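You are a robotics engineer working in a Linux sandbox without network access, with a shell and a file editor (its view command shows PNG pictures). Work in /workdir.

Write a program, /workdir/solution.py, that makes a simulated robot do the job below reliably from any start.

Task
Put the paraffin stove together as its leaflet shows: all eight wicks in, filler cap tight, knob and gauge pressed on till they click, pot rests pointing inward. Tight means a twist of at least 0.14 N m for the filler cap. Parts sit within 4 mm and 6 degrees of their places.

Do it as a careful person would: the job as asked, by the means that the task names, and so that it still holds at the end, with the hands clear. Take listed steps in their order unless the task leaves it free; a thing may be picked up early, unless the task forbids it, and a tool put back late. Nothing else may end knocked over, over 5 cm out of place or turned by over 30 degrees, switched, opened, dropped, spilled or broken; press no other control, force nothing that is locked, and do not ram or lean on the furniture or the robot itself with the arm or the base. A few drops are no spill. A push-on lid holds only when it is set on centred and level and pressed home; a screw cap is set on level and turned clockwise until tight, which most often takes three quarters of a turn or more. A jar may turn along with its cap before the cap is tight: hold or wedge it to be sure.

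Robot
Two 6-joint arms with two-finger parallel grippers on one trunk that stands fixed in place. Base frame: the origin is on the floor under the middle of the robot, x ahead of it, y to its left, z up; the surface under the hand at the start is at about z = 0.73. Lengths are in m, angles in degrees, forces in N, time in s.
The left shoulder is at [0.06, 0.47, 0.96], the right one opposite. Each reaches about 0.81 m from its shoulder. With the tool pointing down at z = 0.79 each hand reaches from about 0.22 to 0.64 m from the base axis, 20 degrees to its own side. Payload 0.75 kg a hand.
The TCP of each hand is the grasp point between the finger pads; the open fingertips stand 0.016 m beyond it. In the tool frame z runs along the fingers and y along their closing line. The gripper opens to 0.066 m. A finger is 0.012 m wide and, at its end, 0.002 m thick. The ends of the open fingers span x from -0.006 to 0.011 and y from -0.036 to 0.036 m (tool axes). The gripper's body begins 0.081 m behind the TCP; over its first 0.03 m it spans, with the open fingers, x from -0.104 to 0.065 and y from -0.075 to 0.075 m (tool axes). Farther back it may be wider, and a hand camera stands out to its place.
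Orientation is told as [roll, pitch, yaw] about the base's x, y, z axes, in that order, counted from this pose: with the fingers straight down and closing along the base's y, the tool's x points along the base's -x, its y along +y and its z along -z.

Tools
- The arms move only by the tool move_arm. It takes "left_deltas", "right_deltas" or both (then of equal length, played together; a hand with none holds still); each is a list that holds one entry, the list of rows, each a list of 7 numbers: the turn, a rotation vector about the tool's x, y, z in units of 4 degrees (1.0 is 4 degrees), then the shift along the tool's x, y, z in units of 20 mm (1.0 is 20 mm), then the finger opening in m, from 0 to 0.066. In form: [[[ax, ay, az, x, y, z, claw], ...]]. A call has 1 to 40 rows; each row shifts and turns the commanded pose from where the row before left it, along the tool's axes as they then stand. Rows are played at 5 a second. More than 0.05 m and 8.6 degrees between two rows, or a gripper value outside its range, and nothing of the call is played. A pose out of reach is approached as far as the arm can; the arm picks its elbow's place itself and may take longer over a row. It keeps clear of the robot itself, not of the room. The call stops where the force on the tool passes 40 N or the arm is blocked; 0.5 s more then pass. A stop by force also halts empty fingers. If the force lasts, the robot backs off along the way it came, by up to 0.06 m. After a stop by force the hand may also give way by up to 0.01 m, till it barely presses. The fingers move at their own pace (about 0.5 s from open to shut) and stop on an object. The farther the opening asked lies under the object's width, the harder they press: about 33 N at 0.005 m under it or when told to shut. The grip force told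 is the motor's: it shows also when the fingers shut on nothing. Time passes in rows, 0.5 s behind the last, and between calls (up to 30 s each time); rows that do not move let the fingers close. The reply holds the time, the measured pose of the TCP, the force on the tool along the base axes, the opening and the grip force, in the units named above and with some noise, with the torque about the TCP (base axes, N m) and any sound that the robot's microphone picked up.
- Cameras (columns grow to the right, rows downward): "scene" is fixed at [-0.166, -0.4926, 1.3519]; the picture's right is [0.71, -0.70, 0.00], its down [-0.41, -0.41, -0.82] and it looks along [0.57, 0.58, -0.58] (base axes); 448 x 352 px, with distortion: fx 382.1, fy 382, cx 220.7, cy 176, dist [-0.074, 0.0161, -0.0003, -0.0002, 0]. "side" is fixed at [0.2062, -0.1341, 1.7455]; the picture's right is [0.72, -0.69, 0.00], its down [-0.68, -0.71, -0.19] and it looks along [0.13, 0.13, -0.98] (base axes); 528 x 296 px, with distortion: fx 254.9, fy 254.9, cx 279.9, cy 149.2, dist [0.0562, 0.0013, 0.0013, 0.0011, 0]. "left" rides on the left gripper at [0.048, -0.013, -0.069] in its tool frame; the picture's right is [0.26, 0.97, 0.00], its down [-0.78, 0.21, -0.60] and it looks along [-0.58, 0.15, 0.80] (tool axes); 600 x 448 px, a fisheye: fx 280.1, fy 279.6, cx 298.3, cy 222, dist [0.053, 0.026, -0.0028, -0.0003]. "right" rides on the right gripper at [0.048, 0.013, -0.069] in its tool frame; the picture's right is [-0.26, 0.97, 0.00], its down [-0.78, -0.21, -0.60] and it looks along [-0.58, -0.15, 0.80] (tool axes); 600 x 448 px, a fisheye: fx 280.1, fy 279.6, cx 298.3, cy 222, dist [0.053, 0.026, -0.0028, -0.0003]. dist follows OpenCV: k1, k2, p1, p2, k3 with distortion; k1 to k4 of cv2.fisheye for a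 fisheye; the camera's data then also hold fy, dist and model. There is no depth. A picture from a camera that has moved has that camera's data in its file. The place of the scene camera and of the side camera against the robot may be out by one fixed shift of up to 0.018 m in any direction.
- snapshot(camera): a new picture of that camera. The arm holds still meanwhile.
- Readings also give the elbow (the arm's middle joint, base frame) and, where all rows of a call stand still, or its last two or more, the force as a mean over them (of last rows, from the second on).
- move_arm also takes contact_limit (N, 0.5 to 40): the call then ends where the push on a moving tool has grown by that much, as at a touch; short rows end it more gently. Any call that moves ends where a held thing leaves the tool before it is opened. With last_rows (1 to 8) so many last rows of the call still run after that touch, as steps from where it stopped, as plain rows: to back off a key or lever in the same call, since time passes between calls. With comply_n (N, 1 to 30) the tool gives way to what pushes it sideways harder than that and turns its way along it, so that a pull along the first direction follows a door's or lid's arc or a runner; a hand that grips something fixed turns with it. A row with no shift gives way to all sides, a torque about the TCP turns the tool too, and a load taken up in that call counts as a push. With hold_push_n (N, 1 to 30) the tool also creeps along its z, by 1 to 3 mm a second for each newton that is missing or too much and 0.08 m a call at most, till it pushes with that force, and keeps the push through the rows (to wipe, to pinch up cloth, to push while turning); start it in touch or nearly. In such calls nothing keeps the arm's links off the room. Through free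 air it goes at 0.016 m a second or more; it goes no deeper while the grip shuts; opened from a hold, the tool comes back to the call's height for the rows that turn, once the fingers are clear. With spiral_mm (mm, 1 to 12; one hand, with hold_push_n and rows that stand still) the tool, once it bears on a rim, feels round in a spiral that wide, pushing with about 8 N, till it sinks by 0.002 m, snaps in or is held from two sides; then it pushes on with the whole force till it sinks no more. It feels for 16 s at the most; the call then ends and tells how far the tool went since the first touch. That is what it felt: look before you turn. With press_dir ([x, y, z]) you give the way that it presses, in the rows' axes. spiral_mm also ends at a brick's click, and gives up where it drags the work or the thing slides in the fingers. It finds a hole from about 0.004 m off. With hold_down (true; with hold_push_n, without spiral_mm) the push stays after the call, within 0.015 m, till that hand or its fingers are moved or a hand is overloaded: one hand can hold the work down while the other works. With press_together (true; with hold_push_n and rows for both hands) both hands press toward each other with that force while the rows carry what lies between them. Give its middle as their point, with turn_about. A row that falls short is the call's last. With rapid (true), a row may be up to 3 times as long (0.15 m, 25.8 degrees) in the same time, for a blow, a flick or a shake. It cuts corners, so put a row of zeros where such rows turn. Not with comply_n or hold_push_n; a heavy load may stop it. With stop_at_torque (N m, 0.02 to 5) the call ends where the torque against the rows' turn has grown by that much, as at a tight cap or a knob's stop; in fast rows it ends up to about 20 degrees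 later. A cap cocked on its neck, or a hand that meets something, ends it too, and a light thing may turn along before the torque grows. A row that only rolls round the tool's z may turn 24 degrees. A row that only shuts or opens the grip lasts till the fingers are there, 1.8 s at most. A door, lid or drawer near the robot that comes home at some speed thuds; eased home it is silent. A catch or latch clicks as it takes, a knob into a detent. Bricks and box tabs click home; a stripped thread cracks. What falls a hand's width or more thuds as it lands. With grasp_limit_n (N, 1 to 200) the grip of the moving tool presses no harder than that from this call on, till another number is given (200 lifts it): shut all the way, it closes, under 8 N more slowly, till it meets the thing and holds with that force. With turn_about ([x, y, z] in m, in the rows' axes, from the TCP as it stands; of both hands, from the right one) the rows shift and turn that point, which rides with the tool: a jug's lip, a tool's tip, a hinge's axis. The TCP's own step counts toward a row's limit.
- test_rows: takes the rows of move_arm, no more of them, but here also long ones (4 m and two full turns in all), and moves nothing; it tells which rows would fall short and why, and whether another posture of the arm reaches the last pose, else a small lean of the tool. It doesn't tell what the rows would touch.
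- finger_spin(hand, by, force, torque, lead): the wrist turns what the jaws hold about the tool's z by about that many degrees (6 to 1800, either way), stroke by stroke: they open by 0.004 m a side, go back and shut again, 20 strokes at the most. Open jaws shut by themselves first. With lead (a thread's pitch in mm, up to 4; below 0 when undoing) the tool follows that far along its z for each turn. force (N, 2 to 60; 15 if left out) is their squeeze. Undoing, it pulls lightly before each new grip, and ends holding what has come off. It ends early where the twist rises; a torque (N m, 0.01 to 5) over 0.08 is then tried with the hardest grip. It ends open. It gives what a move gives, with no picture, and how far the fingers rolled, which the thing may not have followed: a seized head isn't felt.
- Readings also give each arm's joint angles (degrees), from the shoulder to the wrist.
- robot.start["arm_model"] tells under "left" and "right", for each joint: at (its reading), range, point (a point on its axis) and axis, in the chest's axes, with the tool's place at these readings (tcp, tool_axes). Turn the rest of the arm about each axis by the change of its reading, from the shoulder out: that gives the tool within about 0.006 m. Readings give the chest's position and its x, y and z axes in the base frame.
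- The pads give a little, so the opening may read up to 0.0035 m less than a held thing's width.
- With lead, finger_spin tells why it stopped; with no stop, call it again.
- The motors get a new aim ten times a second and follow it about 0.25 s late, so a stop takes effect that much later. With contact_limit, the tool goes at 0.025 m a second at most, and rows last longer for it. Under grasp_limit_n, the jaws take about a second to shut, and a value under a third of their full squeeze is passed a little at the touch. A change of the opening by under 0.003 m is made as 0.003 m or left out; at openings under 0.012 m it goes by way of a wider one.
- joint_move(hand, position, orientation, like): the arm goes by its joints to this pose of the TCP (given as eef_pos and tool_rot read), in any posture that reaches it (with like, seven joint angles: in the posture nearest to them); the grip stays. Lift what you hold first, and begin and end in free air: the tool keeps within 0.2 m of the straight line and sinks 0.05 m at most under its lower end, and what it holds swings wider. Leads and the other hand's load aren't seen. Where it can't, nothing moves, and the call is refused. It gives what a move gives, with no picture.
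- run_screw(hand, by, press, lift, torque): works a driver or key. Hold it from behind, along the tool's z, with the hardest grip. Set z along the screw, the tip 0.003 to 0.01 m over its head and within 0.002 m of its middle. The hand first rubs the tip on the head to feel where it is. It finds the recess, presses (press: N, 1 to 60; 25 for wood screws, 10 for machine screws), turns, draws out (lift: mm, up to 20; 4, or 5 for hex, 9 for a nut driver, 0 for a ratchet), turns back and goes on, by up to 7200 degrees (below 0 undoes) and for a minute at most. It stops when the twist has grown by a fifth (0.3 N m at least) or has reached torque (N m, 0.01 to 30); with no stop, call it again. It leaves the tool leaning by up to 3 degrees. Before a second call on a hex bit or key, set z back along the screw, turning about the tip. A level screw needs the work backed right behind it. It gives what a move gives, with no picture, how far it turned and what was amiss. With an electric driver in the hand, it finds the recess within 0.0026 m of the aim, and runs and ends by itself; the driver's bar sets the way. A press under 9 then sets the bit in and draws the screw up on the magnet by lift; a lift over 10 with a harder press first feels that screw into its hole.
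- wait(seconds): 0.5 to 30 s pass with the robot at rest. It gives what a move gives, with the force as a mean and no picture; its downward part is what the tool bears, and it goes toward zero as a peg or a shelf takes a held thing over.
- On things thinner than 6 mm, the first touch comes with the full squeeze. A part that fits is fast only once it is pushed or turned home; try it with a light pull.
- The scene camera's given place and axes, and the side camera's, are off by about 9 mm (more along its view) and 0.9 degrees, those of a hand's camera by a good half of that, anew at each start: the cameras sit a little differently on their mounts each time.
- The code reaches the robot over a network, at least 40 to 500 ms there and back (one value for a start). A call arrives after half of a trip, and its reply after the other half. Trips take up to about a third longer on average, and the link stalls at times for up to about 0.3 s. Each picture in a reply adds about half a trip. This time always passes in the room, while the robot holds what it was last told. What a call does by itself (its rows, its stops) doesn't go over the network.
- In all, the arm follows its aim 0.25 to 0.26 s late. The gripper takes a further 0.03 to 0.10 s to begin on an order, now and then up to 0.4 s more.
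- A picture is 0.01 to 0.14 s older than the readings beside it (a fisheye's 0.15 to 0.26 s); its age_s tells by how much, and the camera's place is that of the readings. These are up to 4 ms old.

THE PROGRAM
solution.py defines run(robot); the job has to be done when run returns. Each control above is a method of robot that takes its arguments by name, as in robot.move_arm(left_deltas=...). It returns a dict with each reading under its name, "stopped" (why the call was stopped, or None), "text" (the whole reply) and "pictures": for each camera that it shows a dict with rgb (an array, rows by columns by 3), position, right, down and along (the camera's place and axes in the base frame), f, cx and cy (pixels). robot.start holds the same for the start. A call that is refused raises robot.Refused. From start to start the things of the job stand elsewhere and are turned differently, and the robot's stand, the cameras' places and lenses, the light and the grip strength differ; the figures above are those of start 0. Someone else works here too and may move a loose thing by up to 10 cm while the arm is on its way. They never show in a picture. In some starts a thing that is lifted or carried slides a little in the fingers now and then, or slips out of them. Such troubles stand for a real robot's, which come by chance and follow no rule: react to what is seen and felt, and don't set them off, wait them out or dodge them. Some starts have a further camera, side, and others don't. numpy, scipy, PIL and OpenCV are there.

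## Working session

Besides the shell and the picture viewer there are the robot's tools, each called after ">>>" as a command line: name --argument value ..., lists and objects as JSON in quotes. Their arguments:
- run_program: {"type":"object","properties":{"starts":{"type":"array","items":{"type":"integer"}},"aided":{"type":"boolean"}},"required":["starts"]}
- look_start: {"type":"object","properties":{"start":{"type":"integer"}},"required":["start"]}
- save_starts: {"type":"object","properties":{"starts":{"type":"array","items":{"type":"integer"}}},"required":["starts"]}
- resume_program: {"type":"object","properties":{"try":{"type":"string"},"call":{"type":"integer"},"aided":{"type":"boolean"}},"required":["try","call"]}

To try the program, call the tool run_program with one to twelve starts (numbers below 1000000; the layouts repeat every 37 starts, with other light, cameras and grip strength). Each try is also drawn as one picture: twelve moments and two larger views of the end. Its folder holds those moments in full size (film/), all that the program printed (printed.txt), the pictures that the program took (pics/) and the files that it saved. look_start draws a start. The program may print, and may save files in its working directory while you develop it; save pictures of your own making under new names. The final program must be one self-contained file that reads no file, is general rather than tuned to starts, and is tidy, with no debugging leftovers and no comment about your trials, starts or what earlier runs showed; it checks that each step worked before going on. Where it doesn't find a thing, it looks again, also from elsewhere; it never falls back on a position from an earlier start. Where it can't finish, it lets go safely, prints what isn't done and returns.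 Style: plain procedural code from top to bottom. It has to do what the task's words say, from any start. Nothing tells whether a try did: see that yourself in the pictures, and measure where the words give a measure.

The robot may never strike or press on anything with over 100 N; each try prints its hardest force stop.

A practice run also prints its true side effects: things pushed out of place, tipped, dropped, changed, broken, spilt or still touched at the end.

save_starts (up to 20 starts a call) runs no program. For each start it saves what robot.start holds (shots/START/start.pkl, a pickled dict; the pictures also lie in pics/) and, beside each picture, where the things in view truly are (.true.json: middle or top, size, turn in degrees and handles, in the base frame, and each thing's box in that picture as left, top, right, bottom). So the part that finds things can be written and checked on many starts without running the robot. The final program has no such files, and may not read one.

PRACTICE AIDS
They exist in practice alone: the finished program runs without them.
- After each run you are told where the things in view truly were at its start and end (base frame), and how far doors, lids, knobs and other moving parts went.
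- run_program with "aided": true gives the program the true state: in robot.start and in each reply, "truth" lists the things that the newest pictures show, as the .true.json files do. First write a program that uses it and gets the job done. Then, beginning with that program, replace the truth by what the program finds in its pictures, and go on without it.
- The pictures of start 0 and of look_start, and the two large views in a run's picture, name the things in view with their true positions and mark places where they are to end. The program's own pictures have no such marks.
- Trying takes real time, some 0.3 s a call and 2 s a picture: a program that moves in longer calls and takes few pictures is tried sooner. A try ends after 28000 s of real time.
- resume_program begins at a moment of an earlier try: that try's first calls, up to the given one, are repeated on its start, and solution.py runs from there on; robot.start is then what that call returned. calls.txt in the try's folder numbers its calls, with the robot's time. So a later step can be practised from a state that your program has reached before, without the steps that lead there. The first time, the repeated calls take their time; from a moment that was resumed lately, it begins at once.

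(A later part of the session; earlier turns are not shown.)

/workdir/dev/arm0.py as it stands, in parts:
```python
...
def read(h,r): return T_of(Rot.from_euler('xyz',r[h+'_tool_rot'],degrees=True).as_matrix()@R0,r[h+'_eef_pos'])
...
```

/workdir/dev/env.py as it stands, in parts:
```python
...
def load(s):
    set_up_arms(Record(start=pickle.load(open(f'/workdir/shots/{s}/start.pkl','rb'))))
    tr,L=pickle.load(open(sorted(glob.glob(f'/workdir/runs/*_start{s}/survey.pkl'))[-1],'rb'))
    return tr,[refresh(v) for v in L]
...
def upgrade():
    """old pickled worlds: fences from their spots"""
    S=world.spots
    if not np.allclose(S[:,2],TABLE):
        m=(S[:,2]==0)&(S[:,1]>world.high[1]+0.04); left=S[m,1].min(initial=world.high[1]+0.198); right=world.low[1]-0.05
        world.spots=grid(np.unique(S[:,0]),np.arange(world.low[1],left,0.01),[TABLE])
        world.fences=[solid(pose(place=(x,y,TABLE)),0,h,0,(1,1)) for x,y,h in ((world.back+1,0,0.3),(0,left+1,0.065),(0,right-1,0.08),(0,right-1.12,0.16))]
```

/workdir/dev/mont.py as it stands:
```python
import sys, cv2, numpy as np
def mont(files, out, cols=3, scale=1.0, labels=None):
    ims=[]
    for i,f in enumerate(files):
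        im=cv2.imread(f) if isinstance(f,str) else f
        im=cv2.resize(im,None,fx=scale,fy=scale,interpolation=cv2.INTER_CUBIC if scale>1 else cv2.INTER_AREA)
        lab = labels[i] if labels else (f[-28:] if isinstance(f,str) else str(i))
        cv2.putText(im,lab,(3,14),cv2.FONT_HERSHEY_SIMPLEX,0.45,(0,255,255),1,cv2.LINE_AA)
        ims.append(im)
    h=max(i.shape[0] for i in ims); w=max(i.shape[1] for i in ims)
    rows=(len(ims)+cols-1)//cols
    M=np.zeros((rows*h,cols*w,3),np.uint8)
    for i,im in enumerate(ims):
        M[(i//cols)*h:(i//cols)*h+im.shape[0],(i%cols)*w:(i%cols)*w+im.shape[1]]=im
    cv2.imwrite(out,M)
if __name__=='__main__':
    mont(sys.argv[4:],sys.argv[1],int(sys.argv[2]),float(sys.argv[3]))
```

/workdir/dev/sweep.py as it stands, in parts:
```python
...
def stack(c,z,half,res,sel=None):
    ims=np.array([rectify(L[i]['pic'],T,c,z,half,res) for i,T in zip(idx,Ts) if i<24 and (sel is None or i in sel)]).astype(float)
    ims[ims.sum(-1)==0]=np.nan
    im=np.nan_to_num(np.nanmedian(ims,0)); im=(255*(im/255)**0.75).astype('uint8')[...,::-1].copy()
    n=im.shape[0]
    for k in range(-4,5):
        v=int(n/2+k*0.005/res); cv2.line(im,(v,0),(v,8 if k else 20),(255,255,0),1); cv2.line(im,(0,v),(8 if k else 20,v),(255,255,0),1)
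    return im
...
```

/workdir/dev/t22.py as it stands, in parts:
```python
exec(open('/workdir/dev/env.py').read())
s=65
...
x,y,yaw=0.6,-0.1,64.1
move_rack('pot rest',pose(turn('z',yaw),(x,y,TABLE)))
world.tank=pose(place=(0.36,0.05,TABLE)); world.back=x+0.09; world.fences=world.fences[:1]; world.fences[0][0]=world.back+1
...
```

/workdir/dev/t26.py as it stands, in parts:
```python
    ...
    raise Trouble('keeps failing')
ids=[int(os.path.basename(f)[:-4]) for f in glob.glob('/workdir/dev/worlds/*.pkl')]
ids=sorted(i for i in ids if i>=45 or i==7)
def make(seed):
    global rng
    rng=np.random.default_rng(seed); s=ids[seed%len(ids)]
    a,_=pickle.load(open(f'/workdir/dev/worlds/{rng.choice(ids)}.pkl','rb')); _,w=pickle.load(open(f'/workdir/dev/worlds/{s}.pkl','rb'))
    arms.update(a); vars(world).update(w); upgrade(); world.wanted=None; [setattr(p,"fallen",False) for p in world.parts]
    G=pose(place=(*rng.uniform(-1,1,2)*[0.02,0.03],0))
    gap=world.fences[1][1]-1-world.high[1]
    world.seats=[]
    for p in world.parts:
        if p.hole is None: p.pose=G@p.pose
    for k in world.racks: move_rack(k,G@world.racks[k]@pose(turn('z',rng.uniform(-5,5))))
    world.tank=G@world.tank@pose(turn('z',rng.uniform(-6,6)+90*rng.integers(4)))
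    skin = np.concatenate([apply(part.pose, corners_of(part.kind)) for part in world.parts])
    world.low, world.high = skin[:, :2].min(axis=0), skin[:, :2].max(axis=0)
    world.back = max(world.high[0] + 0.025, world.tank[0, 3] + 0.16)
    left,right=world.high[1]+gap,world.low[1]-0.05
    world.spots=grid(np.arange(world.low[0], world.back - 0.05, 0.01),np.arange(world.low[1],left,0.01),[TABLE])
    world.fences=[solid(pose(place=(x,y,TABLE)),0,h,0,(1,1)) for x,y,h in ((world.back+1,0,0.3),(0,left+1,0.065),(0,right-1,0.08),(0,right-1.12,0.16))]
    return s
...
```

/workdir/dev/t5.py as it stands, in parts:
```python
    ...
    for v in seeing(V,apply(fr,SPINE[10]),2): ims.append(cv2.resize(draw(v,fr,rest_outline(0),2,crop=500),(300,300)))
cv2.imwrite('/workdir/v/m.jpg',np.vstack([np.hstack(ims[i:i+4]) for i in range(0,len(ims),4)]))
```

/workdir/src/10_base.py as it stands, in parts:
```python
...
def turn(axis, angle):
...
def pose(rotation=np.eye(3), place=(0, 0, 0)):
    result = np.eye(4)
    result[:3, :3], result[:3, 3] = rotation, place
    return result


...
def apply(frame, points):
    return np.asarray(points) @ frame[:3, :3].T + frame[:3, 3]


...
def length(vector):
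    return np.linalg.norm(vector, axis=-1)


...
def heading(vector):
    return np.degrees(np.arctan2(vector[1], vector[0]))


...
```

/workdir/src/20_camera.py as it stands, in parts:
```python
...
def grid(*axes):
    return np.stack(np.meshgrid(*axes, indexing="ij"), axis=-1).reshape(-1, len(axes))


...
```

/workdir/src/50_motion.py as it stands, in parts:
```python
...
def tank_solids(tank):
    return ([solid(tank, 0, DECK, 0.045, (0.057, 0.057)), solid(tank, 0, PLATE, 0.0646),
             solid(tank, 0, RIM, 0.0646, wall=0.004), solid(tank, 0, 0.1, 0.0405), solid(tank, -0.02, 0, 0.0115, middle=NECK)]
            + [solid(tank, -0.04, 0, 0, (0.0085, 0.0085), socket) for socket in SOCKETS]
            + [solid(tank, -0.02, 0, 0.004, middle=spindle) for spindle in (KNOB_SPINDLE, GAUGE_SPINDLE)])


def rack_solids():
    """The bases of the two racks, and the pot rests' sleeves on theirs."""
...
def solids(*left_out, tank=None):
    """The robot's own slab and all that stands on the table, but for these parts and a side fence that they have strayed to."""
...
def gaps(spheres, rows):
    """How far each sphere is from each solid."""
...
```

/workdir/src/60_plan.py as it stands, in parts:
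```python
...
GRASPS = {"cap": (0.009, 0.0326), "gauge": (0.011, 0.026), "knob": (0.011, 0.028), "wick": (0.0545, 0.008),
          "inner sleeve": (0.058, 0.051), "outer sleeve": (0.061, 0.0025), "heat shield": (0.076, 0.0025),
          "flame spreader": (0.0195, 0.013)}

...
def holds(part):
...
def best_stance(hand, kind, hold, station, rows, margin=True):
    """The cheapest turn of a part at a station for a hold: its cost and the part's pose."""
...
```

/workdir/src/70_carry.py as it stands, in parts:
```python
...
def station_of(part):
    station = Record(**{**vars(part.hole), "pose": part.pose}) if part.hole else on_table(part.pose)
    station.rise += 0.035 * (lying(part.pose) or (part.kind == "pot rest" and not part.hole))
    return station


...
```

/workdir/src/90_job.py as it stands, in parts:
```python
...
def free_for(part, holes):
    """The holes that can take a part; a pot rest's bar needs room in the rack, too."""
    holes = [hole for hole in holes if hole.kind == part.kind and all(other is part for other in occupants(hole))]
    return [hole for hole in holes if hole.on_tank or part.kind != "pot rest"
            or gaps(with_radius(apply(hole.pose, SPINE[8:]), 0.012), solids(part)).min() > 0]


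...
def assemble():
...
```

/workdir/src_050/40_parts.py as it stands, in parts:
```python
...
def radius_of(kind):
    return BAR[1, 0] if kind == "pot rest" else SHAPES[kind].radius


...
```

```bash
cd /workdir; cat > dev/t27.py <<'EOF'
import sys; seeds=list(map(int,sys.argv[1:]))
__name__='x'
exec(open('/workdir/dev/t26.py').read())
def plot(title,marks=()):
    S=620; im=np.full((S*62//100,S*90//100,3),255,np.uint8)
    xs=0.80-np.arange(im.shape[0])/S; ys=0.47-np.arange(im.shape[1])/S
    P=grid(xs,ys); rows=solids().copy(); tall=rows[:,8].copy(); rows[:,7]=0;rows[:,8]=2
    G=np.concatenate([gaps(np.c_[p,np.ones(len(p)),np.zeros(len(p))],rows)<0.0008 for p in np.array_split(P,20)])
    H=(G*(tall-0.7)).max(axis=1).reshape(im.shape[:2]); im[H>0]=np.stack([220-900*np.minimum(H,0.22)]*3,-1)[H>0]
    px=lambda p:(int((0.47-p[1])*S),int((0.8-p[0])*S))
    for h in HANDS: cv2.circle(im,px(SHOULDER[h]),int(0.585*S),(0,160,0),1)
    for p,c in ((NECK,(0,0,0)),(KNOB_SPINDLE,(0,0,255)),(GAUGE_SPINDLE,(255,200,0))): cv2.circle(im,px(apply(world.tank,p)),8,c,2)
    for m in marks: cv2.drawMarker(im,px(m),(255,0,255),cv2.MARKER_TILTED_CROSS,14,2)
    cv2.putText(im,title,(4,16),0,0.5,(0,0,200),1); return im
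ims=[]
for seed in seeds:
    s=make(seed); a=plot('%d start'%seed); print('\n',seed,s,end='')
    try: assemble(); print(' OK'); ims+=[a,plot('ok')]; continue
    except Trouble as e: print(' !!!',e); msg=str(e)
    kind=[k for k in ('gauge','knob','wick','pot rest','cap','inner sleeve','outer sleeve','heat shield','flame spreader') if k in msg]
    marks=[]
    if kind:
      for part in [p for p in world.parts if p.kind==kind[0] and not p.fitted][:4]:
        rows=solids(part); marks.append(part.pose[:3,3])
        for st in [station_of(part)]+free_for(part,world.seats)[:4]:
            print('   ',st.on_tank,st.pose[:2,3],round(heading(st.pose[:,0])),' '.join('%s%d:%.1f'%(h[0],n,c) for h in HANDS for n,hold in enumerate(holds(part)) for c in [float(best_stance(h,part.kind,hold,st,rows)[0])] if c<np.inf)[:200])
    ims+=[a,plot(msg[-30:],marks)]
while len(ims)%4: ims.append(ims[0]*0)
cv2.imwrite('/workdir/v/m.jpg',cv2.resize(np.vstack([np.hstack(ims[i:i+4]) for i in range(0,len(ims),4)]),None,fx=0.8,fy=0.8,interpolation=cv2.INTER_AREA))
EOF
export OMP_NUM_THREADS=1; python3 dev/t27.py 69 111 143 191 194 217 | cut -c1-260
```

```text
 69 76 ca:l5/10 ga:l4/0 Pl8 Pl0 Pl0 ca:l5/0 ga:l5/10 !!! no hand can take the knob to its place
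    False [ 0.66 -0.07] 0 
    True [0.32 0.12] -78 l0:0.2 l1:0.0 l2:0.0 l3:0.0 l4:0.2 l5:0.4 l6:0.8 l7:1.4 r0:4.2 r5:0.5 r6:0.1

 111 7 kn:l4/0 Pl8 Pl0 ca:l5/10 !!! no hand can take the gauge to its place
    False [0.24 0.05] 0 
    True [ 0.43 -0.06] -100 l4:0.9 r0:0.9 r1:0.1 r2:0.0 r3:0.0 r4:0.0 r5:0.1 r6:0.5 r7:3.5

 143 76 ca:l5/0 ga:l4/10 Pl16 Pl8 Pl0 ca:l5/0 ga:l4/0 !!! no hand can take the knob to its place
    False [ 0.68 -0.09] 0 
    True [0.47 0.11] -177 l0:0.1 l1:0.1 l2:0.0 l3:0.1 l4:0.1 l5:0.1 l6:0.3 l7:0.7

 191 50 ca:l4/0 kn:l5/19 Pl8 Pl0 fl:l4/0 Pl0 ca:l4/0 !!! no hand can take the gauge to its place
    False [0.65 0.04] 0 
    True [0.36 0.13] 83 l0:0.4 l1:0.0 l2:0.0 l3:0.0 l4:0.1 l5:0.3 l6:0.7 l7:1.1

 194 53 fl:l4/0 in:l4/0 Pl16 ca:l4/10 Pr16 Pl0 ca:l4/0 ga:l5/10 !!! no hand can take the knob to its place
    False [ 0.36 -0.28] 0 r0:0.0 r1:0.0 r2:0.0 r3:0.5 r4:1.6 r5:1.9
    True [0.48 0.09] 175 l0:0.2 l1:0.2 l2:0.2 l3:0.1 l4:0.1 l5:0.2 l6:0.2 l7:0.5

 217 76 he:l4/10 ou:l4/0 fl:l4/0 ca:l4/0 ga:l4/0 Pl8 Pl0 Pl0 in:l4/0 Pl0 Pl0 ca:l4/0 ga:l4/0 !!! no hand can take the knob to its place
    False [ 0.67 -0.08] 0 
    True [0.31 0.12] -18 l0:0.0 l1:0.0 l2:0.1 l3:0.1 l4:0.1 l5:0.3 l6:0.9 l7:1.1 r0:1.5 r4:0.1 r5:0.0 r6:0.4 r7:2.8
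```

View /workdir/v/m.jpg

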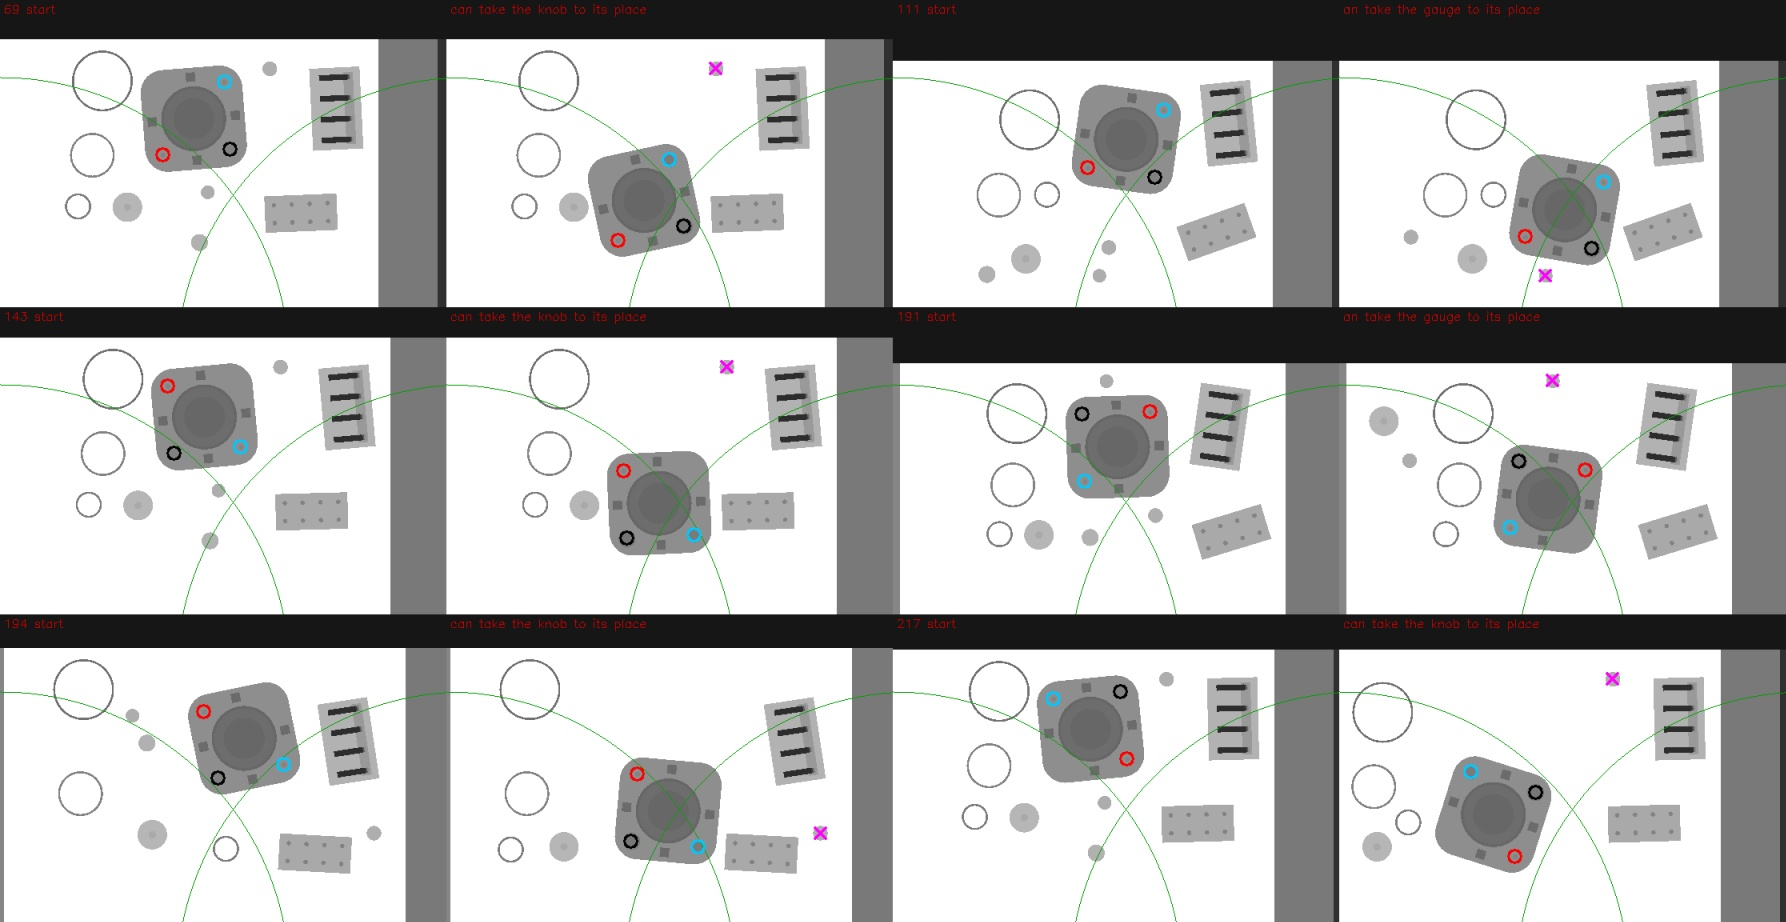

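```bash
cd /workdir; cat > dev/t28.py <<'EOF'
exec(open('/workdir/dev/env.py').read())
import os
ids=sorted(i for i in [int(os.path.basename(f)[:-4]) for f in glob.glob('/workdir/dev/worlds/*.pkl')] if i>=45 or i==7)
S=430; ims=[]; D={}
for s in ids:
    a,w=pickle.load(open(f'/workdir/dev/worlds/{s}.pkl','rb')); arms.update(a); vars(world).update(w); upgrade()
    im=np.full((int(S*0.56),int(S*0.9),3),255,np.uint8); px=lambda p:(int((0.47-p[1])*S),int((0.76-p[0])*S))
    for h in HANDS:
        cv2.circle(im,px(SHOULDER[h]),int(0.72*S),(0,160,0),1)
    for r in rack_solids()[:2]+tank_solids(world.tank)[:1]:
        c=apply(pose(turn('z',np.degrees(r[2])),[r[0],r[1],0]),[[a*(r[3]+r[5]),b*(r[4]+r[5]),0] for a,b in ((1,1),(1,-1),(-1,-1),(-1,1))]); cv2.polylines(im,[np.array([px(p) for p in c])],True,(90,90,90),1)
    cv2.circle(im,px(apply(world.tank,NECK)),4,(0,0,0),-1)
    for p in world.parts:
        if p.hole is None:
            col={'cap':(0,0,0),'gauge':(255,160,0),'knob':(0,0,255),'flame spreader':(0,190,220)}.get(p.kind,(150,150,150))
            cv2.circle(im,px(p.pose[:3,3]),int(radius_of(p.kind)*S),col,2)
            D.setdefault(p.kind,[]).append([*p.pose[:2,3],*(p.pose-world.tank)[:2,3],min(length(p.pose[:2,3]-SHOULDER[h][:2]) for h in HANDS)])
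    cv2.putText(im,str(s%37),(4,16),0,0.5,(0,0,200),1); cv2.rectangle(im,(0,0),(im.shape[1]-1,im.shape[0]-1),(0,0,0),1); ims.append(im)
while len(ims)%5: ims.append(ims[0]*0+255)
cv2.imwrite('/workdir/v/m.jpg',np.vstack([np.hstack(ims[i:i+5]) for i in range(0,len(ims),5)]))
for k,v in D.items():
    v=np.array(v); print(k,'min',v.min(0),'max',v.max(0),'sd',v.std(0),'far',np.sort(v[:,4])[-5:])
EOF
python3 dev/t28.py
```

```text
cap min [ 0.26 -0.13 -0.28 -0.26  0.27] max [0.53 0.35 0.03 0.29 0.56] sd [0.07 0.13 0.07 0.13 0.08] far [0.54 0.54 0.54 0.55 0.56]
gauge min [ 0.26 -0.32 -0.29 -0.31  0.3 ] max [0.64 0.25 0.13 0.23 0.71] sd [0.1  0.14 0.1  0.13 0.07] far [0.56 0.56 0.58 0.59 0.71]
knob min [ 0.27 -0.27 -0.3  -0.29  0.34] max [0.66 0.28 0.14 0.26 0.71] sd [0.09 0.15 0.09 0.14 0.08] far [0.54 0.56 0.56 0.66 0.71]
inner sleeve min [ 0.26  0.02 -0.3  -0.09  0.24] max [ 0.42  0.41 -0.11  0.28  0.56] sd [0.04 0.11 0.04 0.09 0.09] far [0.5  0.51 0.51 0.55 0.56]
outer sleeve min [ 0.38  0.12 -0.19  0.17  0.35] max [ 0.5   0.41 -0.03  0.33  0.55] sd [0.03 0.07 0.04 0.03 0.04] far [0.47 0.49 0.49 0.51 0.55]
heat shield min [ 0.54  0.12 -0.    0.18  0.52] max [0.74 0.42 0.15 0.32 0.69] sd [0.04 0.07 0.04 0.03 0.04] far [0.62 0.64 0.67 0.68 0.69]
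flame spreader min [ 0.26 -0.08 -0.29 -0.05  0.23] max [ 0.44  0.4  -0.15  0.2   0.55] sd [0.04 0.08 0.04 0.07 0.06] far [0.5  0.51 0.52 0.54 0.55]
```

View /workdir/v/m.jpg

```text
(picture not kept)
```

```bash
cd /workdir; export OMP_NUM_THREADS=1; python3 dev/t27.py 27 33 68 83 91 101 218 8 | sed 's/\(wi:[a-z0-9/]* \)\+/wi.. /' | cut -c1-230
```

```text
 27 71 fl:l4/0 Pl8 ca:l4/0 ga:l5/0 kn:r11/0> kn:l7/19 wi.. in:l4/10 ou:l4/0 he:l4/0 fl:l5/10 po:r13/40> po:r19/40> !!! no hand can take the pot rest to its place
    False [ 0.59 -0.17] 88 r7:0.6 r8:0.2 r9:0.3
    True [0.44 0.16] -79 l2:0.2 l3:0.0 l4:0.0 l5:0.0 l6:0.1 l7:0.2 l8:0.4 l9:0.8 l10:0.6 l11:0.9 l12:1.1 l13:1.3 l14:1.4 l21:1.0 l23:1.7
    True [0.54 0.09] -169 l0:1.1 l16:0.9 l17:0.4 l21:0.7 l22:0.9 l23:1.0
    False [ 0.55 -0.17] 88 r5:0.6 r6:0.1 r7:0.2 r8:0.3 r9:0.4 r10:0.5 r11:0.8 r27:0.6 r28:0.6 r29:1.0 r30:0.4 r31:0.5
    True [0.44 0.16] -79 l2:0.2 l3:0.0 l4:0.0 l5:0.0 l6:0.1 l7:0.2 l8:0.4 l9:0.8 l10:0.6 l11:0.9 l12:1.1 l13:1.3 l14:1.4 l21:1.0 l23:1.7
    True [0.54 0.09] -169 l0:1.1 l16:0.9 l17:0.4 l21:0.7 l22:0.9 l23:1.0
    True [0.38 0.06] 11 l2:0.8 l3:0.2 l4:0.1 l5:0.1 l6:0.2 l7:0.3 l8:0.4 l9:0.6 l10:0.3 l11:0.4 l12:0.5 l13:0.7 l14:1.1 l27:1.6 l28:1.6 l29:1.9 r6:1.6 r7:0.1 r8:0.2 r9:0.3 r10:1.6 r21:0.7 r23:1.3
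    True [0.44 0.16] -79 l2:0.2 l3:0.0 l4:0.0 l5:0.0 l6:0.1 l7:0.2 l8:0.4 l9:0.8 l10:0.6 l11:0.9 l12:1.1 l13:1.3 l14:1.4 l21:1.0 l22:1.2 l23:1.3
    True [0.38 0.06] 11 l2:0.8 l3:0.2 l4:0.1 l5:0.1 l6:0.2 l7:0.3 l8:0.4 l9:0.6 l10:0.3 l11:0.4 l12:0.5 l13:0.7 l14:1.1 l27:1.6 l28:1.6 l29:1.9 r6:1.6 r7:0.1 r8:0.2 r9:0.3 r10:1.6 r21:0.7 r23:1.3
    True [0.54 0.09] -169 l0:1.1 l16:0.9 l17:0.4 l21:0.7 l22:0.9 l23:1.0
    True [ 0.48 -0.01] 101 l0:1.2 l16:0.5 l17:0.4 l27:1.2 l29:1.1 r7:0.9 r8:0.2 r9:0.3 r27:0.7 r29:1.4
    True [0.44 0.16] -79 l2:0.2 l3:0.0 l4:0.0 l5:0.0 l6:0.1 l7:0.2 l8:0.4 l9:0.8 l10:0.6 l11:0.9 l12:1.1 l13:1.3 l14:1.4 l21:1.0 l23:1.7
    True [ 0.48 -0.01] 101 l0:1.2 l16:0.5 l17:0.4 l27:1.2 l29:1.1 r7:0.9 r8:0.2 r9:0.3 r27:0.7 r29:1.4
    True [0.54 0.09] -169 l0:1.1 l16:0.9 l17:0.3 l21:0.7 l22:0.9 l23:1.0

 33 77 ga:l4/0 Pl8 ca:l4/0 ga:r4/10 kn:l5/0 wi.. in:l5/10 ou:l5/10 he:l4/0 fl:l5/10 po:r12/29> po:r19/40> !!! no hand can take the pot rest to its place
    False [ 0.6  -0.17] 112 
    True [0.55 0.05] -176 l17:0.7 l21:0.7 l22:0.9 l23:0.9
    True [0.46 0.13] -86 l3:0.2 l4:0.0 l5:0.0 l6:0.1 l7:0.2 l8:0.4 l9:0.7 l10:0.5 l11:0.7 l12:0.9 l13:1.1 l14:2.0 l21:0.9 l23:1.7
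    False [ 0.56 -0.19] 112 r5:1.7 r6:1.3 r7:1.0 r8:0.8 r9:1.0 r10:1.3 r11:1.8 r27:6.8 r28:3.7 r30:3.6 r31:1.7
    True [0.55 0.05] -176 l17:0.7 l21:0.7 l22:0.9 l23:0.9
    True [0.46 0.13] -86 l3:0.2 l4:0.0 l5:0.0 l6:0.1 l7:0.2 l8:0.4 l9:0.7 l10:0.5 l11:0.7 l12:0.9 l13:1.1 l14:2.0 l21:0.9 l23:1.7
    True [0.38 0.04] 4 l3:0.5 l4:0.0 l5:0.1 l6:0.1 l7:0.2 l8:0.4 l9:0.5 l10:0.4 l11:0.5 l12:0.7 l13:0.9 l27:0.9 l28:1.3 l29:1.6 r6:1.1 r7:0.2 r8:0.3 r9:0.5 r10:1.1 r21:0.6 r23:1.4
    True [0.38 0.04] 4 l3:0.5 l4:0.0 l5:0.1 l6:0.1 l7:0.2 l8:0.4 l9:0.5 l10:0.4 l11:0.5 l12:0.7 l13:0.9 l27:0.9 l28:1.3 l29:1.6 r6:1.1 r7:0.2 r8:0.3 r9:0.5 r10:1.1 r21:0.6 r23:1.4
    True [0.55 0.05] -176 l17:0.7 l21:0.7 l22:0.9 l23:0.9
    True [0.46 0.13] -86 l3:0.2 l4:0.0 l5:0.0 l6:0.1 l7:0.2 l8:0.4 l9:0.7 l10:0.5 l11:0.7 l12:0.9 l13:1.1 l14:2.0 l21:0.9 l22:1.2 l23:1.3
    True [ 0.47 -0.04] 94 l17:0.5 l27:1.0 l29:1.1 r6:0.2 r7:0.1 r8:0.2 r9:0.3 r10:0.8 r11:2.1 r27:0.8 r29:1.6
    True [ 0.47 -0.04] 94 l17:0.5 l27:1.0 l29:1.1 r6:0.2 r7:0.1 r8:0.2 r9:0.3 r10:0.8 r11:2.1 r27:0.8 r29:1.6
    True [0.55 0.05] -176 l17:0.6 l21:0.7 l22:0.9 l23:0.9
    True [0.46 0.13] -86 l3:0.2 l4:0.0 l5:0.0 l6:0.1 l7:0.2 l8:0.4 l9:0.7 l10:0.5 l11:0.7 l12:0.9 l13:1.1 l14:2.0 l21:0.9 l23:1.7

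 68 75 ou:l4/0 fl:l4/0 in:l4/0 kn:r5/10 Pl24 Pl8 Pl0 Pl0 Pl0 Pl0 ca:l5/19 ga:r10/10> ga:l4/0 kn:r6/10 wi.. in:l4/0 ou:l4/0 he:l6/29 fl:l4/0 po:r12/40> po:r19/29> po:r13/52> !!! no hand can take the pot rest to its place
    False [ 0.66 -0.18] 101 
    True [0.48 0.16] -174 l0:0.5 l1:0.8 l2:1.0 l3:1.2 l4:1.9 l12:1.5 l13:0.1 l14:0.0 l15:0.0 l16:0.1 l17:0.5 l21:0.9 l22:1.2 l23:1.3
    True [0.38 0.24] -84 l0:0.0 l1:0.0 l2:0.0 l3:0.0 l4:0.0 l5:0.1 l6:0.1 l7:0.3 l8:0.6 l9:0.9 l10:0.3 l11:0.6 l12:0.9 l13:1.1 l14:1.3 l15:1.5 l16:1.5 l17:1.8 l21:1.3 l23:2.3
    False [ 0.61 -0.19] 101 r27:2.6 r28:2.1 r29:1.5 r30:0.6 r31:0.4
    True [0.48 0.16] -174 l0:0.5 l1:0.8 l2:1.0 l3:1.2 l4:1.9 l12:1.5 l13:0.1 l14:0.0 l15:0.0 l16:0.1 l17:0.5 l21:0.9 l22:1.2 l23:1.3
    True [0.38 0.24] -84 l0:0.0 l1:0.0 l2:0.0 l3:0.0 l4:0.0 l5:0.1 l6:0.1 l7:0.3 l8:0.6 l9:0.9 l10:0.3 l11:0.6 l12:0.9 l13:1.1 l14:1.3 l15:1.5 l16:1.5 l17:1.8 l21:1.3 l23:2.3
    True [0.31 0.15] 6 l0:0.0 l1:0.0 l2:0.0 l3:0.0 l4:0.1 l5:0.1 l6:0.2 l7:0.4 l8:0.7 l9:1.0 l10:0.2 l11:0.3 l12:0.5 l13:0.7 l14:0.9 l15:1.0 l16:1.1 l17:1.2 l18:1.5 l27:1.2 l28:1.7 l29:2.1 r21:0.5 r23:1.3
    True [0.48 0.16] -174 l0:0.5 l1:0.8 l2:1.0 l3:1.2 l4:1.9 l12:1.5 l13:0.1 l14:0.0 l15:0.0 l16:0.1 l17:0.5 l21:0.9 l22:1.2 l23:1.3
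    True [0.38 0.24] -84 l0:0.0 l1:0.0 l2:0.0 l3:0.0 l4:0.0 l5:0.1 l6:0.1 l7:0.3 l8:0.6 l9:0.9 l10:0.3 l11:0.6 l12:0.9 l13:1.1 l14:1.3 l15:1.5 l16:1.5 l17:1.8 l21:1.3 l22:1.7 l23:2.0
    True [0.31 0.15] 6 l0:0.0 l1:0.0 l2:0.0 l3:0.0 l4:0.1 l5:0.1 l6:0.2 l7:0.4 l8:0.7 l9:1.0 l10:0.2 l11:0.3 l12:0.5 l13:0.7 l14:0.9 l15:1.0 l16:1.1 l17:1.2 l18:1.5 l27:1.2 l28:1.7 l29:2.1 r21:0.5 r23:1.3
    True [0.4  0.07] 96 l0:0.8 l1:1.2 l2:1.4 l3:1.6 l13:0.3 l14:0.0 l15:0.0 l16:0.0 l17:0.4 l27:1.0 l29:1.6 r7:0.4 r8:0.1 r9:0.3 r27:0.7 r29:1.2
    True [0.48 0.16] -174 l0:0.5 l1:0.8 l2:1.0 l3:1.2 l4:1.9 l12:1.5 l13:0.1 l14:0.0 l15:0.0 l16:0.1 l17:0.4 l21:0.9 l22:1.2 l23:1.3
    True [0.38 0.24] -84 l0:0.0 l1:0.0 l2:0.0 l3:0.0 l4:0.0 l5:0.1 l6:0.1 l7:0.3 l8:0.6 l9:0.9 l10:0.3 l11:0.6 l12:0.9 l13:1.1 l14:1.3 l15:1.5 l16:1.5 l17:1.6 l21:1.3 l23:2.3
    True [0.4  0.07] 96 l0:0.8 l1:1.2 l2:1.4 l3:1.6 l13:0.3 l14:0.0 l15:0.0 l16:0.0 l17:0.4 l27:1.0 l29:1.6 r7:0.4 r8:0.1 r9:0.3 r27:0.7 r29:1.2

 83 53 fl:l4/0 in:l4/0 ca:l4/0 Pl16 Pl8 Pl0 Pl0 Pl0 Pr8 Pl0 ca:l4/0 ga:l4/0 kn:r4/0 wi.. in:l4/0 ou:l4/0 he:l4/0 fl:l4/0 po:r11/40> po:r11/29> po:r17/68> !!! no hand can take the pot rest to its place
    False [ 0.58 -0.23] 97 r4:1.7 r5:0.7 r6:0.2 r7:0.2 r8:0.3 r9:0.4 r10:0.3 r11:0.8 r12:1.7 r27:2.5 r28:1.7 r29:1.8 r30:1.5 r31:1.0
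    True [0.35 0.19] -80 l0:0.1 l1:0.0 l2:0.0 l3:0.0 l4:0.0 l5:0.0 l6:0.1 l7:0.2 l8:0.6 l9:1.1 l10:0.5 l11:0.8 l12:1.2 l13:1.4 l14:1.6 l15:1.7 l16:1.8 l21:1.2 l23:2.0 l27:2.1
    True [0.45 0.13] -170 l0:0.4 l1:0.6 l2:0.8 l3:1.0 l4:1.6 l12:1.3 l13:0.1 l14:0.0 l15:0.1 l16:0.1 l17:0.5 l21:0.9 l22:1.3 l23:1.5 r29:1.6
    True [0.45 0.13] -170 l0:0.4 l1:0.6 l2:0.8 l3:1.0 l4:1.6 l12:1.3 l13:0.1 l14:0.0 l15:0.1 l16:0.1 l17:0.5 l21:0.9 l22:1.3 l23:1.5 r29:1.6
    True [0.35 0.19] -80 l0:0.1 l1:0.0 l2:0.0 l3:0.0 l4:0.0 l5:0.0 l6:0.1 l7:0.2 l8:0.6 l9:1.1 l10:0.5 l11:0.8 l12:1.2 l13:1.4 l14:1.6 l15:1.7 l16:1.8 l21:1.2 l23:2.0 l27:2.1
    True [0.38 0.03] 100 l0:1.1 l1:1.5 l2:1.7 l3:2.4 l14:0.0 l15:0.0 l16:0.0 l17:0.4 l27:0.9 l29:1.4 r5:0.8 r6:0.0 r7:0.1 r8:0.2 r9:0.4 r10:0.8 r11:1.3 r27:0.8 r29:1.5
    True [0.35 0.19] -80 l0:0.1 l1:0.0 l2:0.0 l3:0.0 l4:0.0 l5:0.0 l6:0.1 l7:0.2 l8:0.6 l9:1.1 l10:0.5 l11:0.8 l12:1.2 l13:1.4 l14:1.6 l15:1.7 l16:1.8 l21:1.2 l23:2.0 l27:2.1
    True [0.38 0.03] 100 l0:1.1 l1:1.5 l2:1.7 l3:2.4 l14:0.0 l15:0.0 l16:0.0 l17:0.4 l27:0.9 l29:1.4 r5:0.8 r6:0.0 r7:0.1 r8:0.2 r9:0.4 r10:0.8 r11:1.3 r27:0.8 r29:1.5
    True [0.28 0.1 ] 10 l0:0.0 l1:0.0 l2:0.0 l3:0.1 l4:0.1 l5:0.2 l6:0.3 l7:0.4 l8:0.6 l9:0.8 l10:0.2 l11:0.3 l12:0.4 l13:0.6 l14:0.7 l15:0.8 l16:0.9 l17:1.2 l27:2.1 l28:2.0 l29:2.5 r7:0.6 r8:0.3 r9:0.4 r21:0.6 r23:1.5
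    True [0.35 0.19] -80 l0:0.1 l1:0.0 l2:0.0 l3:0.0 l4:0.0 l5:0.0 l6:0.1 l7:0.2 l8:0.6 l9:1.1 l10:0.5 l11:0.8 l12:1.2 l13:1.4 l14:1.6 l15:1.7 l16:1.8 l21:1.2 l22:1.5 l23:1.7 l27:2.1
    True [0.28 0.1 ] 10 l0:0.0 l1:0.0 l2:0.0 l3:0.1 l4:0.1 l5:0.2 l6:0.3 l7:0.4 l8:0.6 l9:0.8 l10:0.2 l11:0.3 l12:0.4 l13:0.6 l14:0.7 l15:0.8 l16:0.9 l17:1.2 l27:2.1 l28:2.0 l29:2.5 r7:0.6 r8:0.3 r9:0.4 r21:0.6 r23:1.5

 91 61 fl:l4/0 ca:r4/10 kn:l4/0 Pl8 ou:l4/0 Pl0 Pl0 Pl0 ga:r4/0 Pl8 Pl0 Pl0 ca:l6/19 ga:r8/0> ga:l4/0 kn:l4/0 wi.. in:l4/0 ou:l4/0 he:l4/0 fl:l4/0 po:r11/40> po:r18/19> po:r13/52> !!! no hand can take the pot rest to its place
    False [ 0.64 -0.18] 96 
    True [0.47 0.16] -178 l0:0.7 l1:1.0 l2:1.2 l3:1.4 l4:2.2 l12:1.8 l13:0.1 l14:0.0 l15:0.0 l16:0.0 l17:0.5 l21:1.0 l22:1.2 l23:1.3
    True [0.39 0.24] -88 l0:0.0 l1:0.0 l2:0.0 l3:0.0 l4:0.1 l5:0.1 l6:0.2 l7:0.4 l8:0.7 l9:1.0 l10:0.2 l11:0.4 l12:0.6 l13:0.9 l14:1.0 l15:1.2 l16:1.3 l17:1.5 l21:1.2 l23:2.3
    False [ 0.6  -0.18] 96 r7:1.5 r8:1.6 r9:2.0 r27:1.3 r28:1.1 r29:1.3 r30:0.4 r31:0.4
    True [0.47 0.16] -178 l0:0.7 l1:1.0 l2:1.2 l3:1.4 l4:2.2 l12:1.8 l13:0.1 l14:0.0 l15:0.0 l16:0.0 l17:0.5 l21:1.0 l22:1.2 l23:1.3
    True [0.39 0.24] -88 l0:0.0 l1:0.0 l2:0.0 l3:0.0 l4:0.1 l5:0.1 l6:0.2 l7:0.4 l8:0.7 l9:1.0 l10:0.2 l11:0.4 l12:0.6 l13:0.9 l14:1.0 l15:1.2 l16:1.3 l17:1.5 l21:1.2 l23:2.3
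    True [0.31 0.16] 2 l0:0.0 l1:0.0 l2:0.0 l3:0.0 l4:0.0 l5:0.1 l6:0.2 l7:0.4 l8:0.6 l9:0.9 l10:0.3 l11:0.5 l12:0.7 l13:0.9 l14:1.1 l15:1.3 l16:1.4 l17:1.4 l18:2.0 l27:1.3 l28:1.8 l29:2.1 r21:0.7 r23:1.5
    True [0.47 0.16] -178 l0:0.7 l1:1.0 l2:1.2 l3:1.4 l4:2.2 l12:1.8 l13:0.1 l14:0.0 l15:0.0 l16:0.0 l17:0.5 l21:1.0 l22:1.2 l23:1.3
    True [0.39 0.24] -88 l0:0.0 l1:0.0 l2:0.0 l3:0.0 l4:0.1 l5:0.1 l6:0.2 l7:0.4 l8:0.7 l9:1.0 l10:0.2 l11:0.4 l12:0.6 l13:0.9 l14:1.0 l15:1.2 l16:1.3 l17:1.5 l21:1.2 l22:1.7 l23:1.9
    True [0.31 0.16] 2 l0:0.0 l1:0.0 l2:0.0 l3:0.0 l4:0.0 l5:0.1 l6:0.2 l7:0.4 l8:0.6 l9:0.9 l10:0.3 l11:0.5 l12:0.7 l13:0.9 l14:1.1 l15:1.3 l16:1.4 l17:1.4 l18:2.0 l27:1.3 l28:1.8 l29:2.1 r21:0.7 r23:1.5
    True [0.39 0.07] 92 l0:0.6 l1:0.9 l2:1.2 l3:1.3 l4:2.2 l13:0.1 l14:0.0 l15:0.0 l16:0.1 l17:0.5 l27:0.9 l29:1.6 r6:1.7 r7:0.0 r8:0.1 r9:0.3 r10:2.0 r27:0.9 r29:1.2
    True [0.47 0.16] -178 l0:0.7 l1:1.0 l2:1.2 l3:1.4 l4:2.2 l12:1.8 l13:0.1 l14:0.0 l15:0.0 l16:0.0 l17:0.3 l21:1.0 l22:1.2 l23:1.3
    True [0.39 0.24] -88 l0:0.0 l1:0.0 l2:0.0 l3:0.0 l4:0.1 l5:0.1 l6:0.2 l7:0.4 l8:0.7 l9:1.0 l10:0.2 l11:0.4 l12:0.6 l13:0.9 l14:1.0 l15:1.2 l16:1.3 l17:1.3 l18:4.0 l21:1.2 l23:2.3
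    True [0.39 0.07] 92 l0:0.6 l1:0.9 l2:1.2 l3:1.3 l4:2.2 l13:0.1 l14:0.0 l15:0.0 l16:0.1 l17:0.5 l27:0.9 l29:1.6 r6:1.7 r7:0.0 r8:0.1 r9:0.3 r10:2.0 r27:0.9 r29:1.2

 101 71 fl:l4/0 Pl0 ca:l4/0 ga:l6/10 kn:l6/19 wi.. in:l4/10 ou:l4/0 he:l4/0 fl:l5/10 po:r15/52> po:r20/29> po:r28/29> po:r22/68> !!! no hand can take the pot rest to its place
    False [ 0.59 -0.13] 82 r7:0.5 r8:0.1 r9:0.2 r27:0.5 r28:0.5 r29:0.7 r30:0.4 r31:0.5
    True [0.56 0.14] -152 l0:1.3 l16:1.3 l17:0.6 l21:0.8 l23:1.7
    True [0.44 0.17] -62 l2:0.1 l3:0.0 l4:0.0 l5:0.0 l6:0.0 l7:0.3 l8:0.9 l9:1.0 l10:1.1 l11:1.5 l12:1.8 l13:2.0 l14:2.1 l21:1.1 l23:1.6 r23:2.8
    True [0.56 0.14] -152 l0:1.3 l16:1.3 l17:0.6 l21:0.8 l22:1.1 l23:1.4
    True [0.44 0.17] -62 l2:0.1 l3:0.0 l4:0.0 l5:0.0 l6:0.0 l7:0.3 l8:0.9 l9:1.0 l10:1.1 l11:1.5 l12:1.8 l13:2.0 l14:2.1 l21:1.1 l23:1.6 r23:2.8
    True [0.41 0.06] 28 l2:1.7 l3:0.9 l4:0.5 l5:0.2 l6:0.3 l7:0.3 l8:0.4 l9:0.5 l10:0.2 l11:0.3 l12:0.6 l13:1.0 l14:1.7 l27:6.1 l29:3.1 r6:0.7 r7:0.0 r8:0.1 r9:0.4 r10:1.3 r21:1.4 r23:1.1
    True [0.41 0.06] 28 l2:1.7 l3:0.9 l4:0.5 l5:0.2 l6:0.3 l7:0.3 l8:0.4 l9:0.5 l10:0.2 l11:0.3 l12:0.6 l13:1.0 l14:1.7 l27:6.1 l29:3.1 r6:0.7 r7:0.0 r8:0.1 r9:0.4 r10:1.3 r21:1.4 r23:1.1
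    True [0.56 0.14] -152 l0:1.3 l16:1.3 l17:0.6 l21:0.8 l23:1.7
    True [0.52 0.02] 118 l0:1.9 l16:0.4 l17:0.3 r27:1.1 r29:2.3
    True [0.52 0.02] 118 l0:1.9 l16:0.4 l17:0.3 r27:1.1 r29:2.3
    True [0.56 0.14] -152 l0:1.3 l16:1.3 l17:0.5 l21:0.8 l23:1.7

 218 77 ou:l4/0 fl:l5/0 in:l4/0 ca:l4/0 ga:l4/0 Pl8 Pl0 Pl0 ca:l4/10 ga:l4/0 kn:l4/0 wi.. in:l4/0 ou:l4/0 he:l4/0 fl:l5/0 po:r9/10> !!! no hand can take the pot rest to its place
    False [ 0.6  -0.19] 108 
    True [0.43 0.05] 153 l0:1.4 l1:1.8 l2:2.0 l14:0.3 l15:0.0 l16:0.0 l17:0.4 l21:0.9 l22:1.0 l23:0.9
    True [0.4  0.17] -117 l0:0.0 l1:0.0 l2:0.1 l3:0.1 l4:0.1 l5:0.2 l6:0.3 l7:0.5 l8:0.6 l9:0.8 l10:0.1 l11:0.2 l12:0.3 l13:0.4 l14:0.6 l15:0.7 l16:0.8 l17:1.1 l21:3.5 l22:2.4 l23:3.2
    True [0.28 0.13] -27 l0:0.4 l1:0.0 l2:0.0 l3:0.0 l4:0.0 l5:0.0 l6:0.0 l7:0.2 l8:0.5 l9:1.1 l10:0.7 l11:1.1 l12:1.5 l13:1.7 l14:1.9 l15:2.0 l16:2.0 l21:1.8 l27:1.2 l28:1.5 l29:1.6
    False [ 0.56 -0.2 ] 108 r4:1.7 r5:0.9 r6:0.5 r7:0.4 r8:0.4 r9:0.4 r10:0.6 r11:1.0 r12:1.7
    True [0.43 0.05] 153 l0:1.4 l1:1.8 l2:2.0 l14:0.3 l15:0.0 l16:0.0 l17:0.4 l21:0.9 l22:1.0 l23:0.9
    True [0.4  0.17] -117 l0:0.0 l1:0.0 l2:0.1 l3:0.1 l4:0.1 l5:0.2 l6:0.3 l7:0.5 l8:0.6 l9:0.8 l10:0.1 l11:0.2 l12:0.3 l13:0.4 l14:0.6 l15:0.7 l16:0.8 l17:1.1 l21:3.5 l22:2.4 l23:3.2
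    True [0.28 0.13] -27 l0:0.4 l1:0.0 l2:0.0 l3:0.0 l4:0.0 l5:0.0 l6:0.0 l7:0.2 l8:0.5 l9:1.1 l10:0.7 l11:1.1 l12:1.5 l13:1.7 l14:1.9 l15:2.0 l16:2.0 l21:1.8 l27:1.2 l28:1.5 l29:1.6
    False [ 0.52 -0.21] 108 r0:1.4 r1:0.5 r2:0.2 r3:0.1 r4:0.1 r5:0.2 r6:0.3 r7:0.3 r8:0.5 r9:0.6 r10:0.2 r11:0.3 r12:0.4 r13:0.5 r14:0.6 r15:0.8 r16:1.6 r27:5.2 r28:2.6 r29:3.0 r30:5.2 r31:3.6
    True [0.43 0.05] 153 l0:1.4 l1:1.8 l2:2.0 l14:0.3 l15:0.0 l16:0.0 l17:0.4 l21:0.9 l22:1.0 l23:0.9
    True [0.4  0.17] -117 l0:0.0 l1:0.0 l2:0.1 l3:0.1 l4:0.1 l5:0.2 l6:0.3 l7:0.5 l8:0.6 l9:0.8 l10:0.1 l11:0.2 l12:0.3 l13:0.4 l14:0.6 l15:0.7 l16:0.8 l17:1.1 l21:3.5 l22:2.4 l23:3.2
    True [0.28 0.13] -27 l0:0.4 l1:0.0 l2:0.0 l3:0.0 l4:0.0 l5:0.0 l6:0.0 l7:0.2 l8:0.5 l9:1.1 l10:0.7 l11:1.1 l12:1.5 l13:1.7 l14:1.9 l15:2.0 l16:2.0 l21:1.8 l27:1.2 l28:1.5 l29:1.6
    True [0.32 0.02] 63 l0:0.4 l1:0.5 l2:0.7 l3:0.8 l4:1.8 l12:1.7 l13:0.3 l14:0.0 l15:0.1 l16:0.1 l17:0.2 l18:0.7 l27:0.9 l28:1.3 l29:1.6 r4:0.1 r5:0.0 r6:0.0 r7:2.4 r27:1.9 r28:2.5
    True [0.43 0.05] 153 l0:1.4 l1:1.8 l2:2.0 l14:0.3 l15:0.0 l16:0.0 l17:0.1 l18:1.3 l21:0.9 l22:1.0 l23:0.9
    True [0.4  0.17] -117 l0:0.0 l1:0.0 l2:0.1 l3:0.1 l4:0.1 l5:0.2 l6:0.3 l7:0.5 l8:0.6 l9:0.8 l10:0.1 l11:0.2 l12:0.3 l13:0.4 l14:0.6 l15:0.7 l16:0.8 l17:0.9 l18:1.2 l21:3.5 l22:2.4 l23:3.2 r18:1.1
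    True [0.28 0.13] -27 l0:0.4 l1:0.0 l2:0.0 l3:0.0 l4:0.0 l5:0.0 l6:0.0 l7:0.2 l8:0.5 l9:1.1 l10:0.7 l11:1.1 l12:1.5 l13:1.7 l14:1.9 l15:2.0 l16:2.0 l21:1.8 l27:1.2 l28:1.5 l29:1.6
    True [0.32 0.02] 63 l0:0.4 l1:0.5 l2:0.7 l3:0.8 l4:1.8 l12:1.7 l13:0.3 l14:0.0 l15:0.1 l16:0.1 l17:0.2 l18:0.7 l27:0.9 l28:1.3 l29:1.6 r4:0.1 r5:0.0 r6:0.0 r7:2.4 r27:1.9 r28:2.5

 8 52 ou:l4/0 fl:l4/0 in:l4/0 ca:l4/0 Pl32 Pl8 Pl0 Pl0 Pl0 ca:l4/0 ga:l6/19 kn:r9/0> kn:l5/19 !!! no hand can take the wick to its place
    False [ 0.5  -0.11] 174 l7:1.8 r0:0.2 r1:0.3 r3:0.5 r4:0.0 r5:0.1 r6:0.3 r7:0.7
    True [0.49 0.22] -11 l0:0.0 l1:0.0 l2:0.0 l3:0.0 l4:0.0 l5:0.1 l6:0.3 l7:0.8
    True [0.48 0.24] -11 l0:0.0 l1:0.0 l2:0.0 l3:0.0 l4:0.0 l5:0.1 l6:0.4 l7:0.9
    True [0.45 0.24] -11 l0:0.0 l1:0.0 l2:0.0 l3:0.0 l4:0.0 l5:0.1 l6:0.5 l7:0.8
    True [0.43 0.23] -11 l0:0.0 l1:0.0 l2:0.0 l3:0.0 l4:0.0 l5:0.1 l6:0.4 l7:0.9
    False [ 0.49 -0.15] 174 r0:0.3 r1:0.3 r2:0.6 r3:0.0 r4:0.0 r5:0.1 r6:0.4 r7:0.8
    True [0.49 0.22] -11 l0:0.0 l1:0.0 l2:0.0 l3:0.0 l4:0.0 l5:0.1 l6:0.3 l7:0.8
    True [0.48 0.24] -11 l0:0.0 l1:0.0 l2:0.0 l3:0.0 l4:0.0 l5:0.1 l6:0.4 l7:0.9
    True [0.45 0.24] -11 l0:0.0 l1:0.0 l2:0.0 l3:0.0 l4:0.0 l5:0.1 l6:0.5 l7:0.8
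    True [0.43 0.23] -11 l0:0.0 l1:0.0 l2:0.0 l3:0.0 l4:0.0 l5:0.1 l6:0.4 l7:0.9
    False [ 0.49 -0.18] 174 r0:0.1 r1:0.0 r2:0.0 r3:0.0 r4:0.0 r5:0.1 r6:0.4 r7:0.9
    True [0.49 0.22] -11 l0:0.0 l1:0.0 l2:0.0 l3:0.0 l4:0.0 l5:0.1 l6:0.3 l7:0.8
    True [0.48 0.24] -11 l0:0.0 l1:0.0 l2:0.0 l3:0.0 l4:0.0 l5:0.1 l6:0.4 l7:0.9
    True [0.45 0.24] -11 l0:0.0 l1:0.0 l2:0.0 l3:0.0 l4:0.0 l5:0.1 l6:0.5 l7:0.8
    True [0.43 0.23] -11 l0:0.0 l1:0.0 l2:0.0 l3:0.0 l4:0.0 l5:0.1 l6:0.4 l7:0.9
    False [ 0.48 -0.22] 174 r0:0.0 r1:0.0 r2:0.0 r3:0.0 r4:0.0 r5:0.3 r6:0.6 r7:1.0
    True [0.49 0.22] -11 l0:0.0 l1:0.0 l2:0.0 l3:0.0 l4:0.0 l5:0.1 l6:0.3 l7:0.8
    True [0.48 0.24] -11 l0:0.0 l1:0.0 l2:0.0 l3:0.0 l4:0.0 l5:0.1 l6:0.4 l7:0.9
    True [0.45 0.24] -11 l0:0.0 l1:0.0 l2:0.0 l3:0.0 l4:0.0 l5:0.1 l6:0.5 l7:0.8
    True [0.43 0.23] -11 l0:0.0 l1:0.0 l2:0.0 l3:0.0 l4:0.0 l5:0.1 l6:0.4 l7:0.9
```

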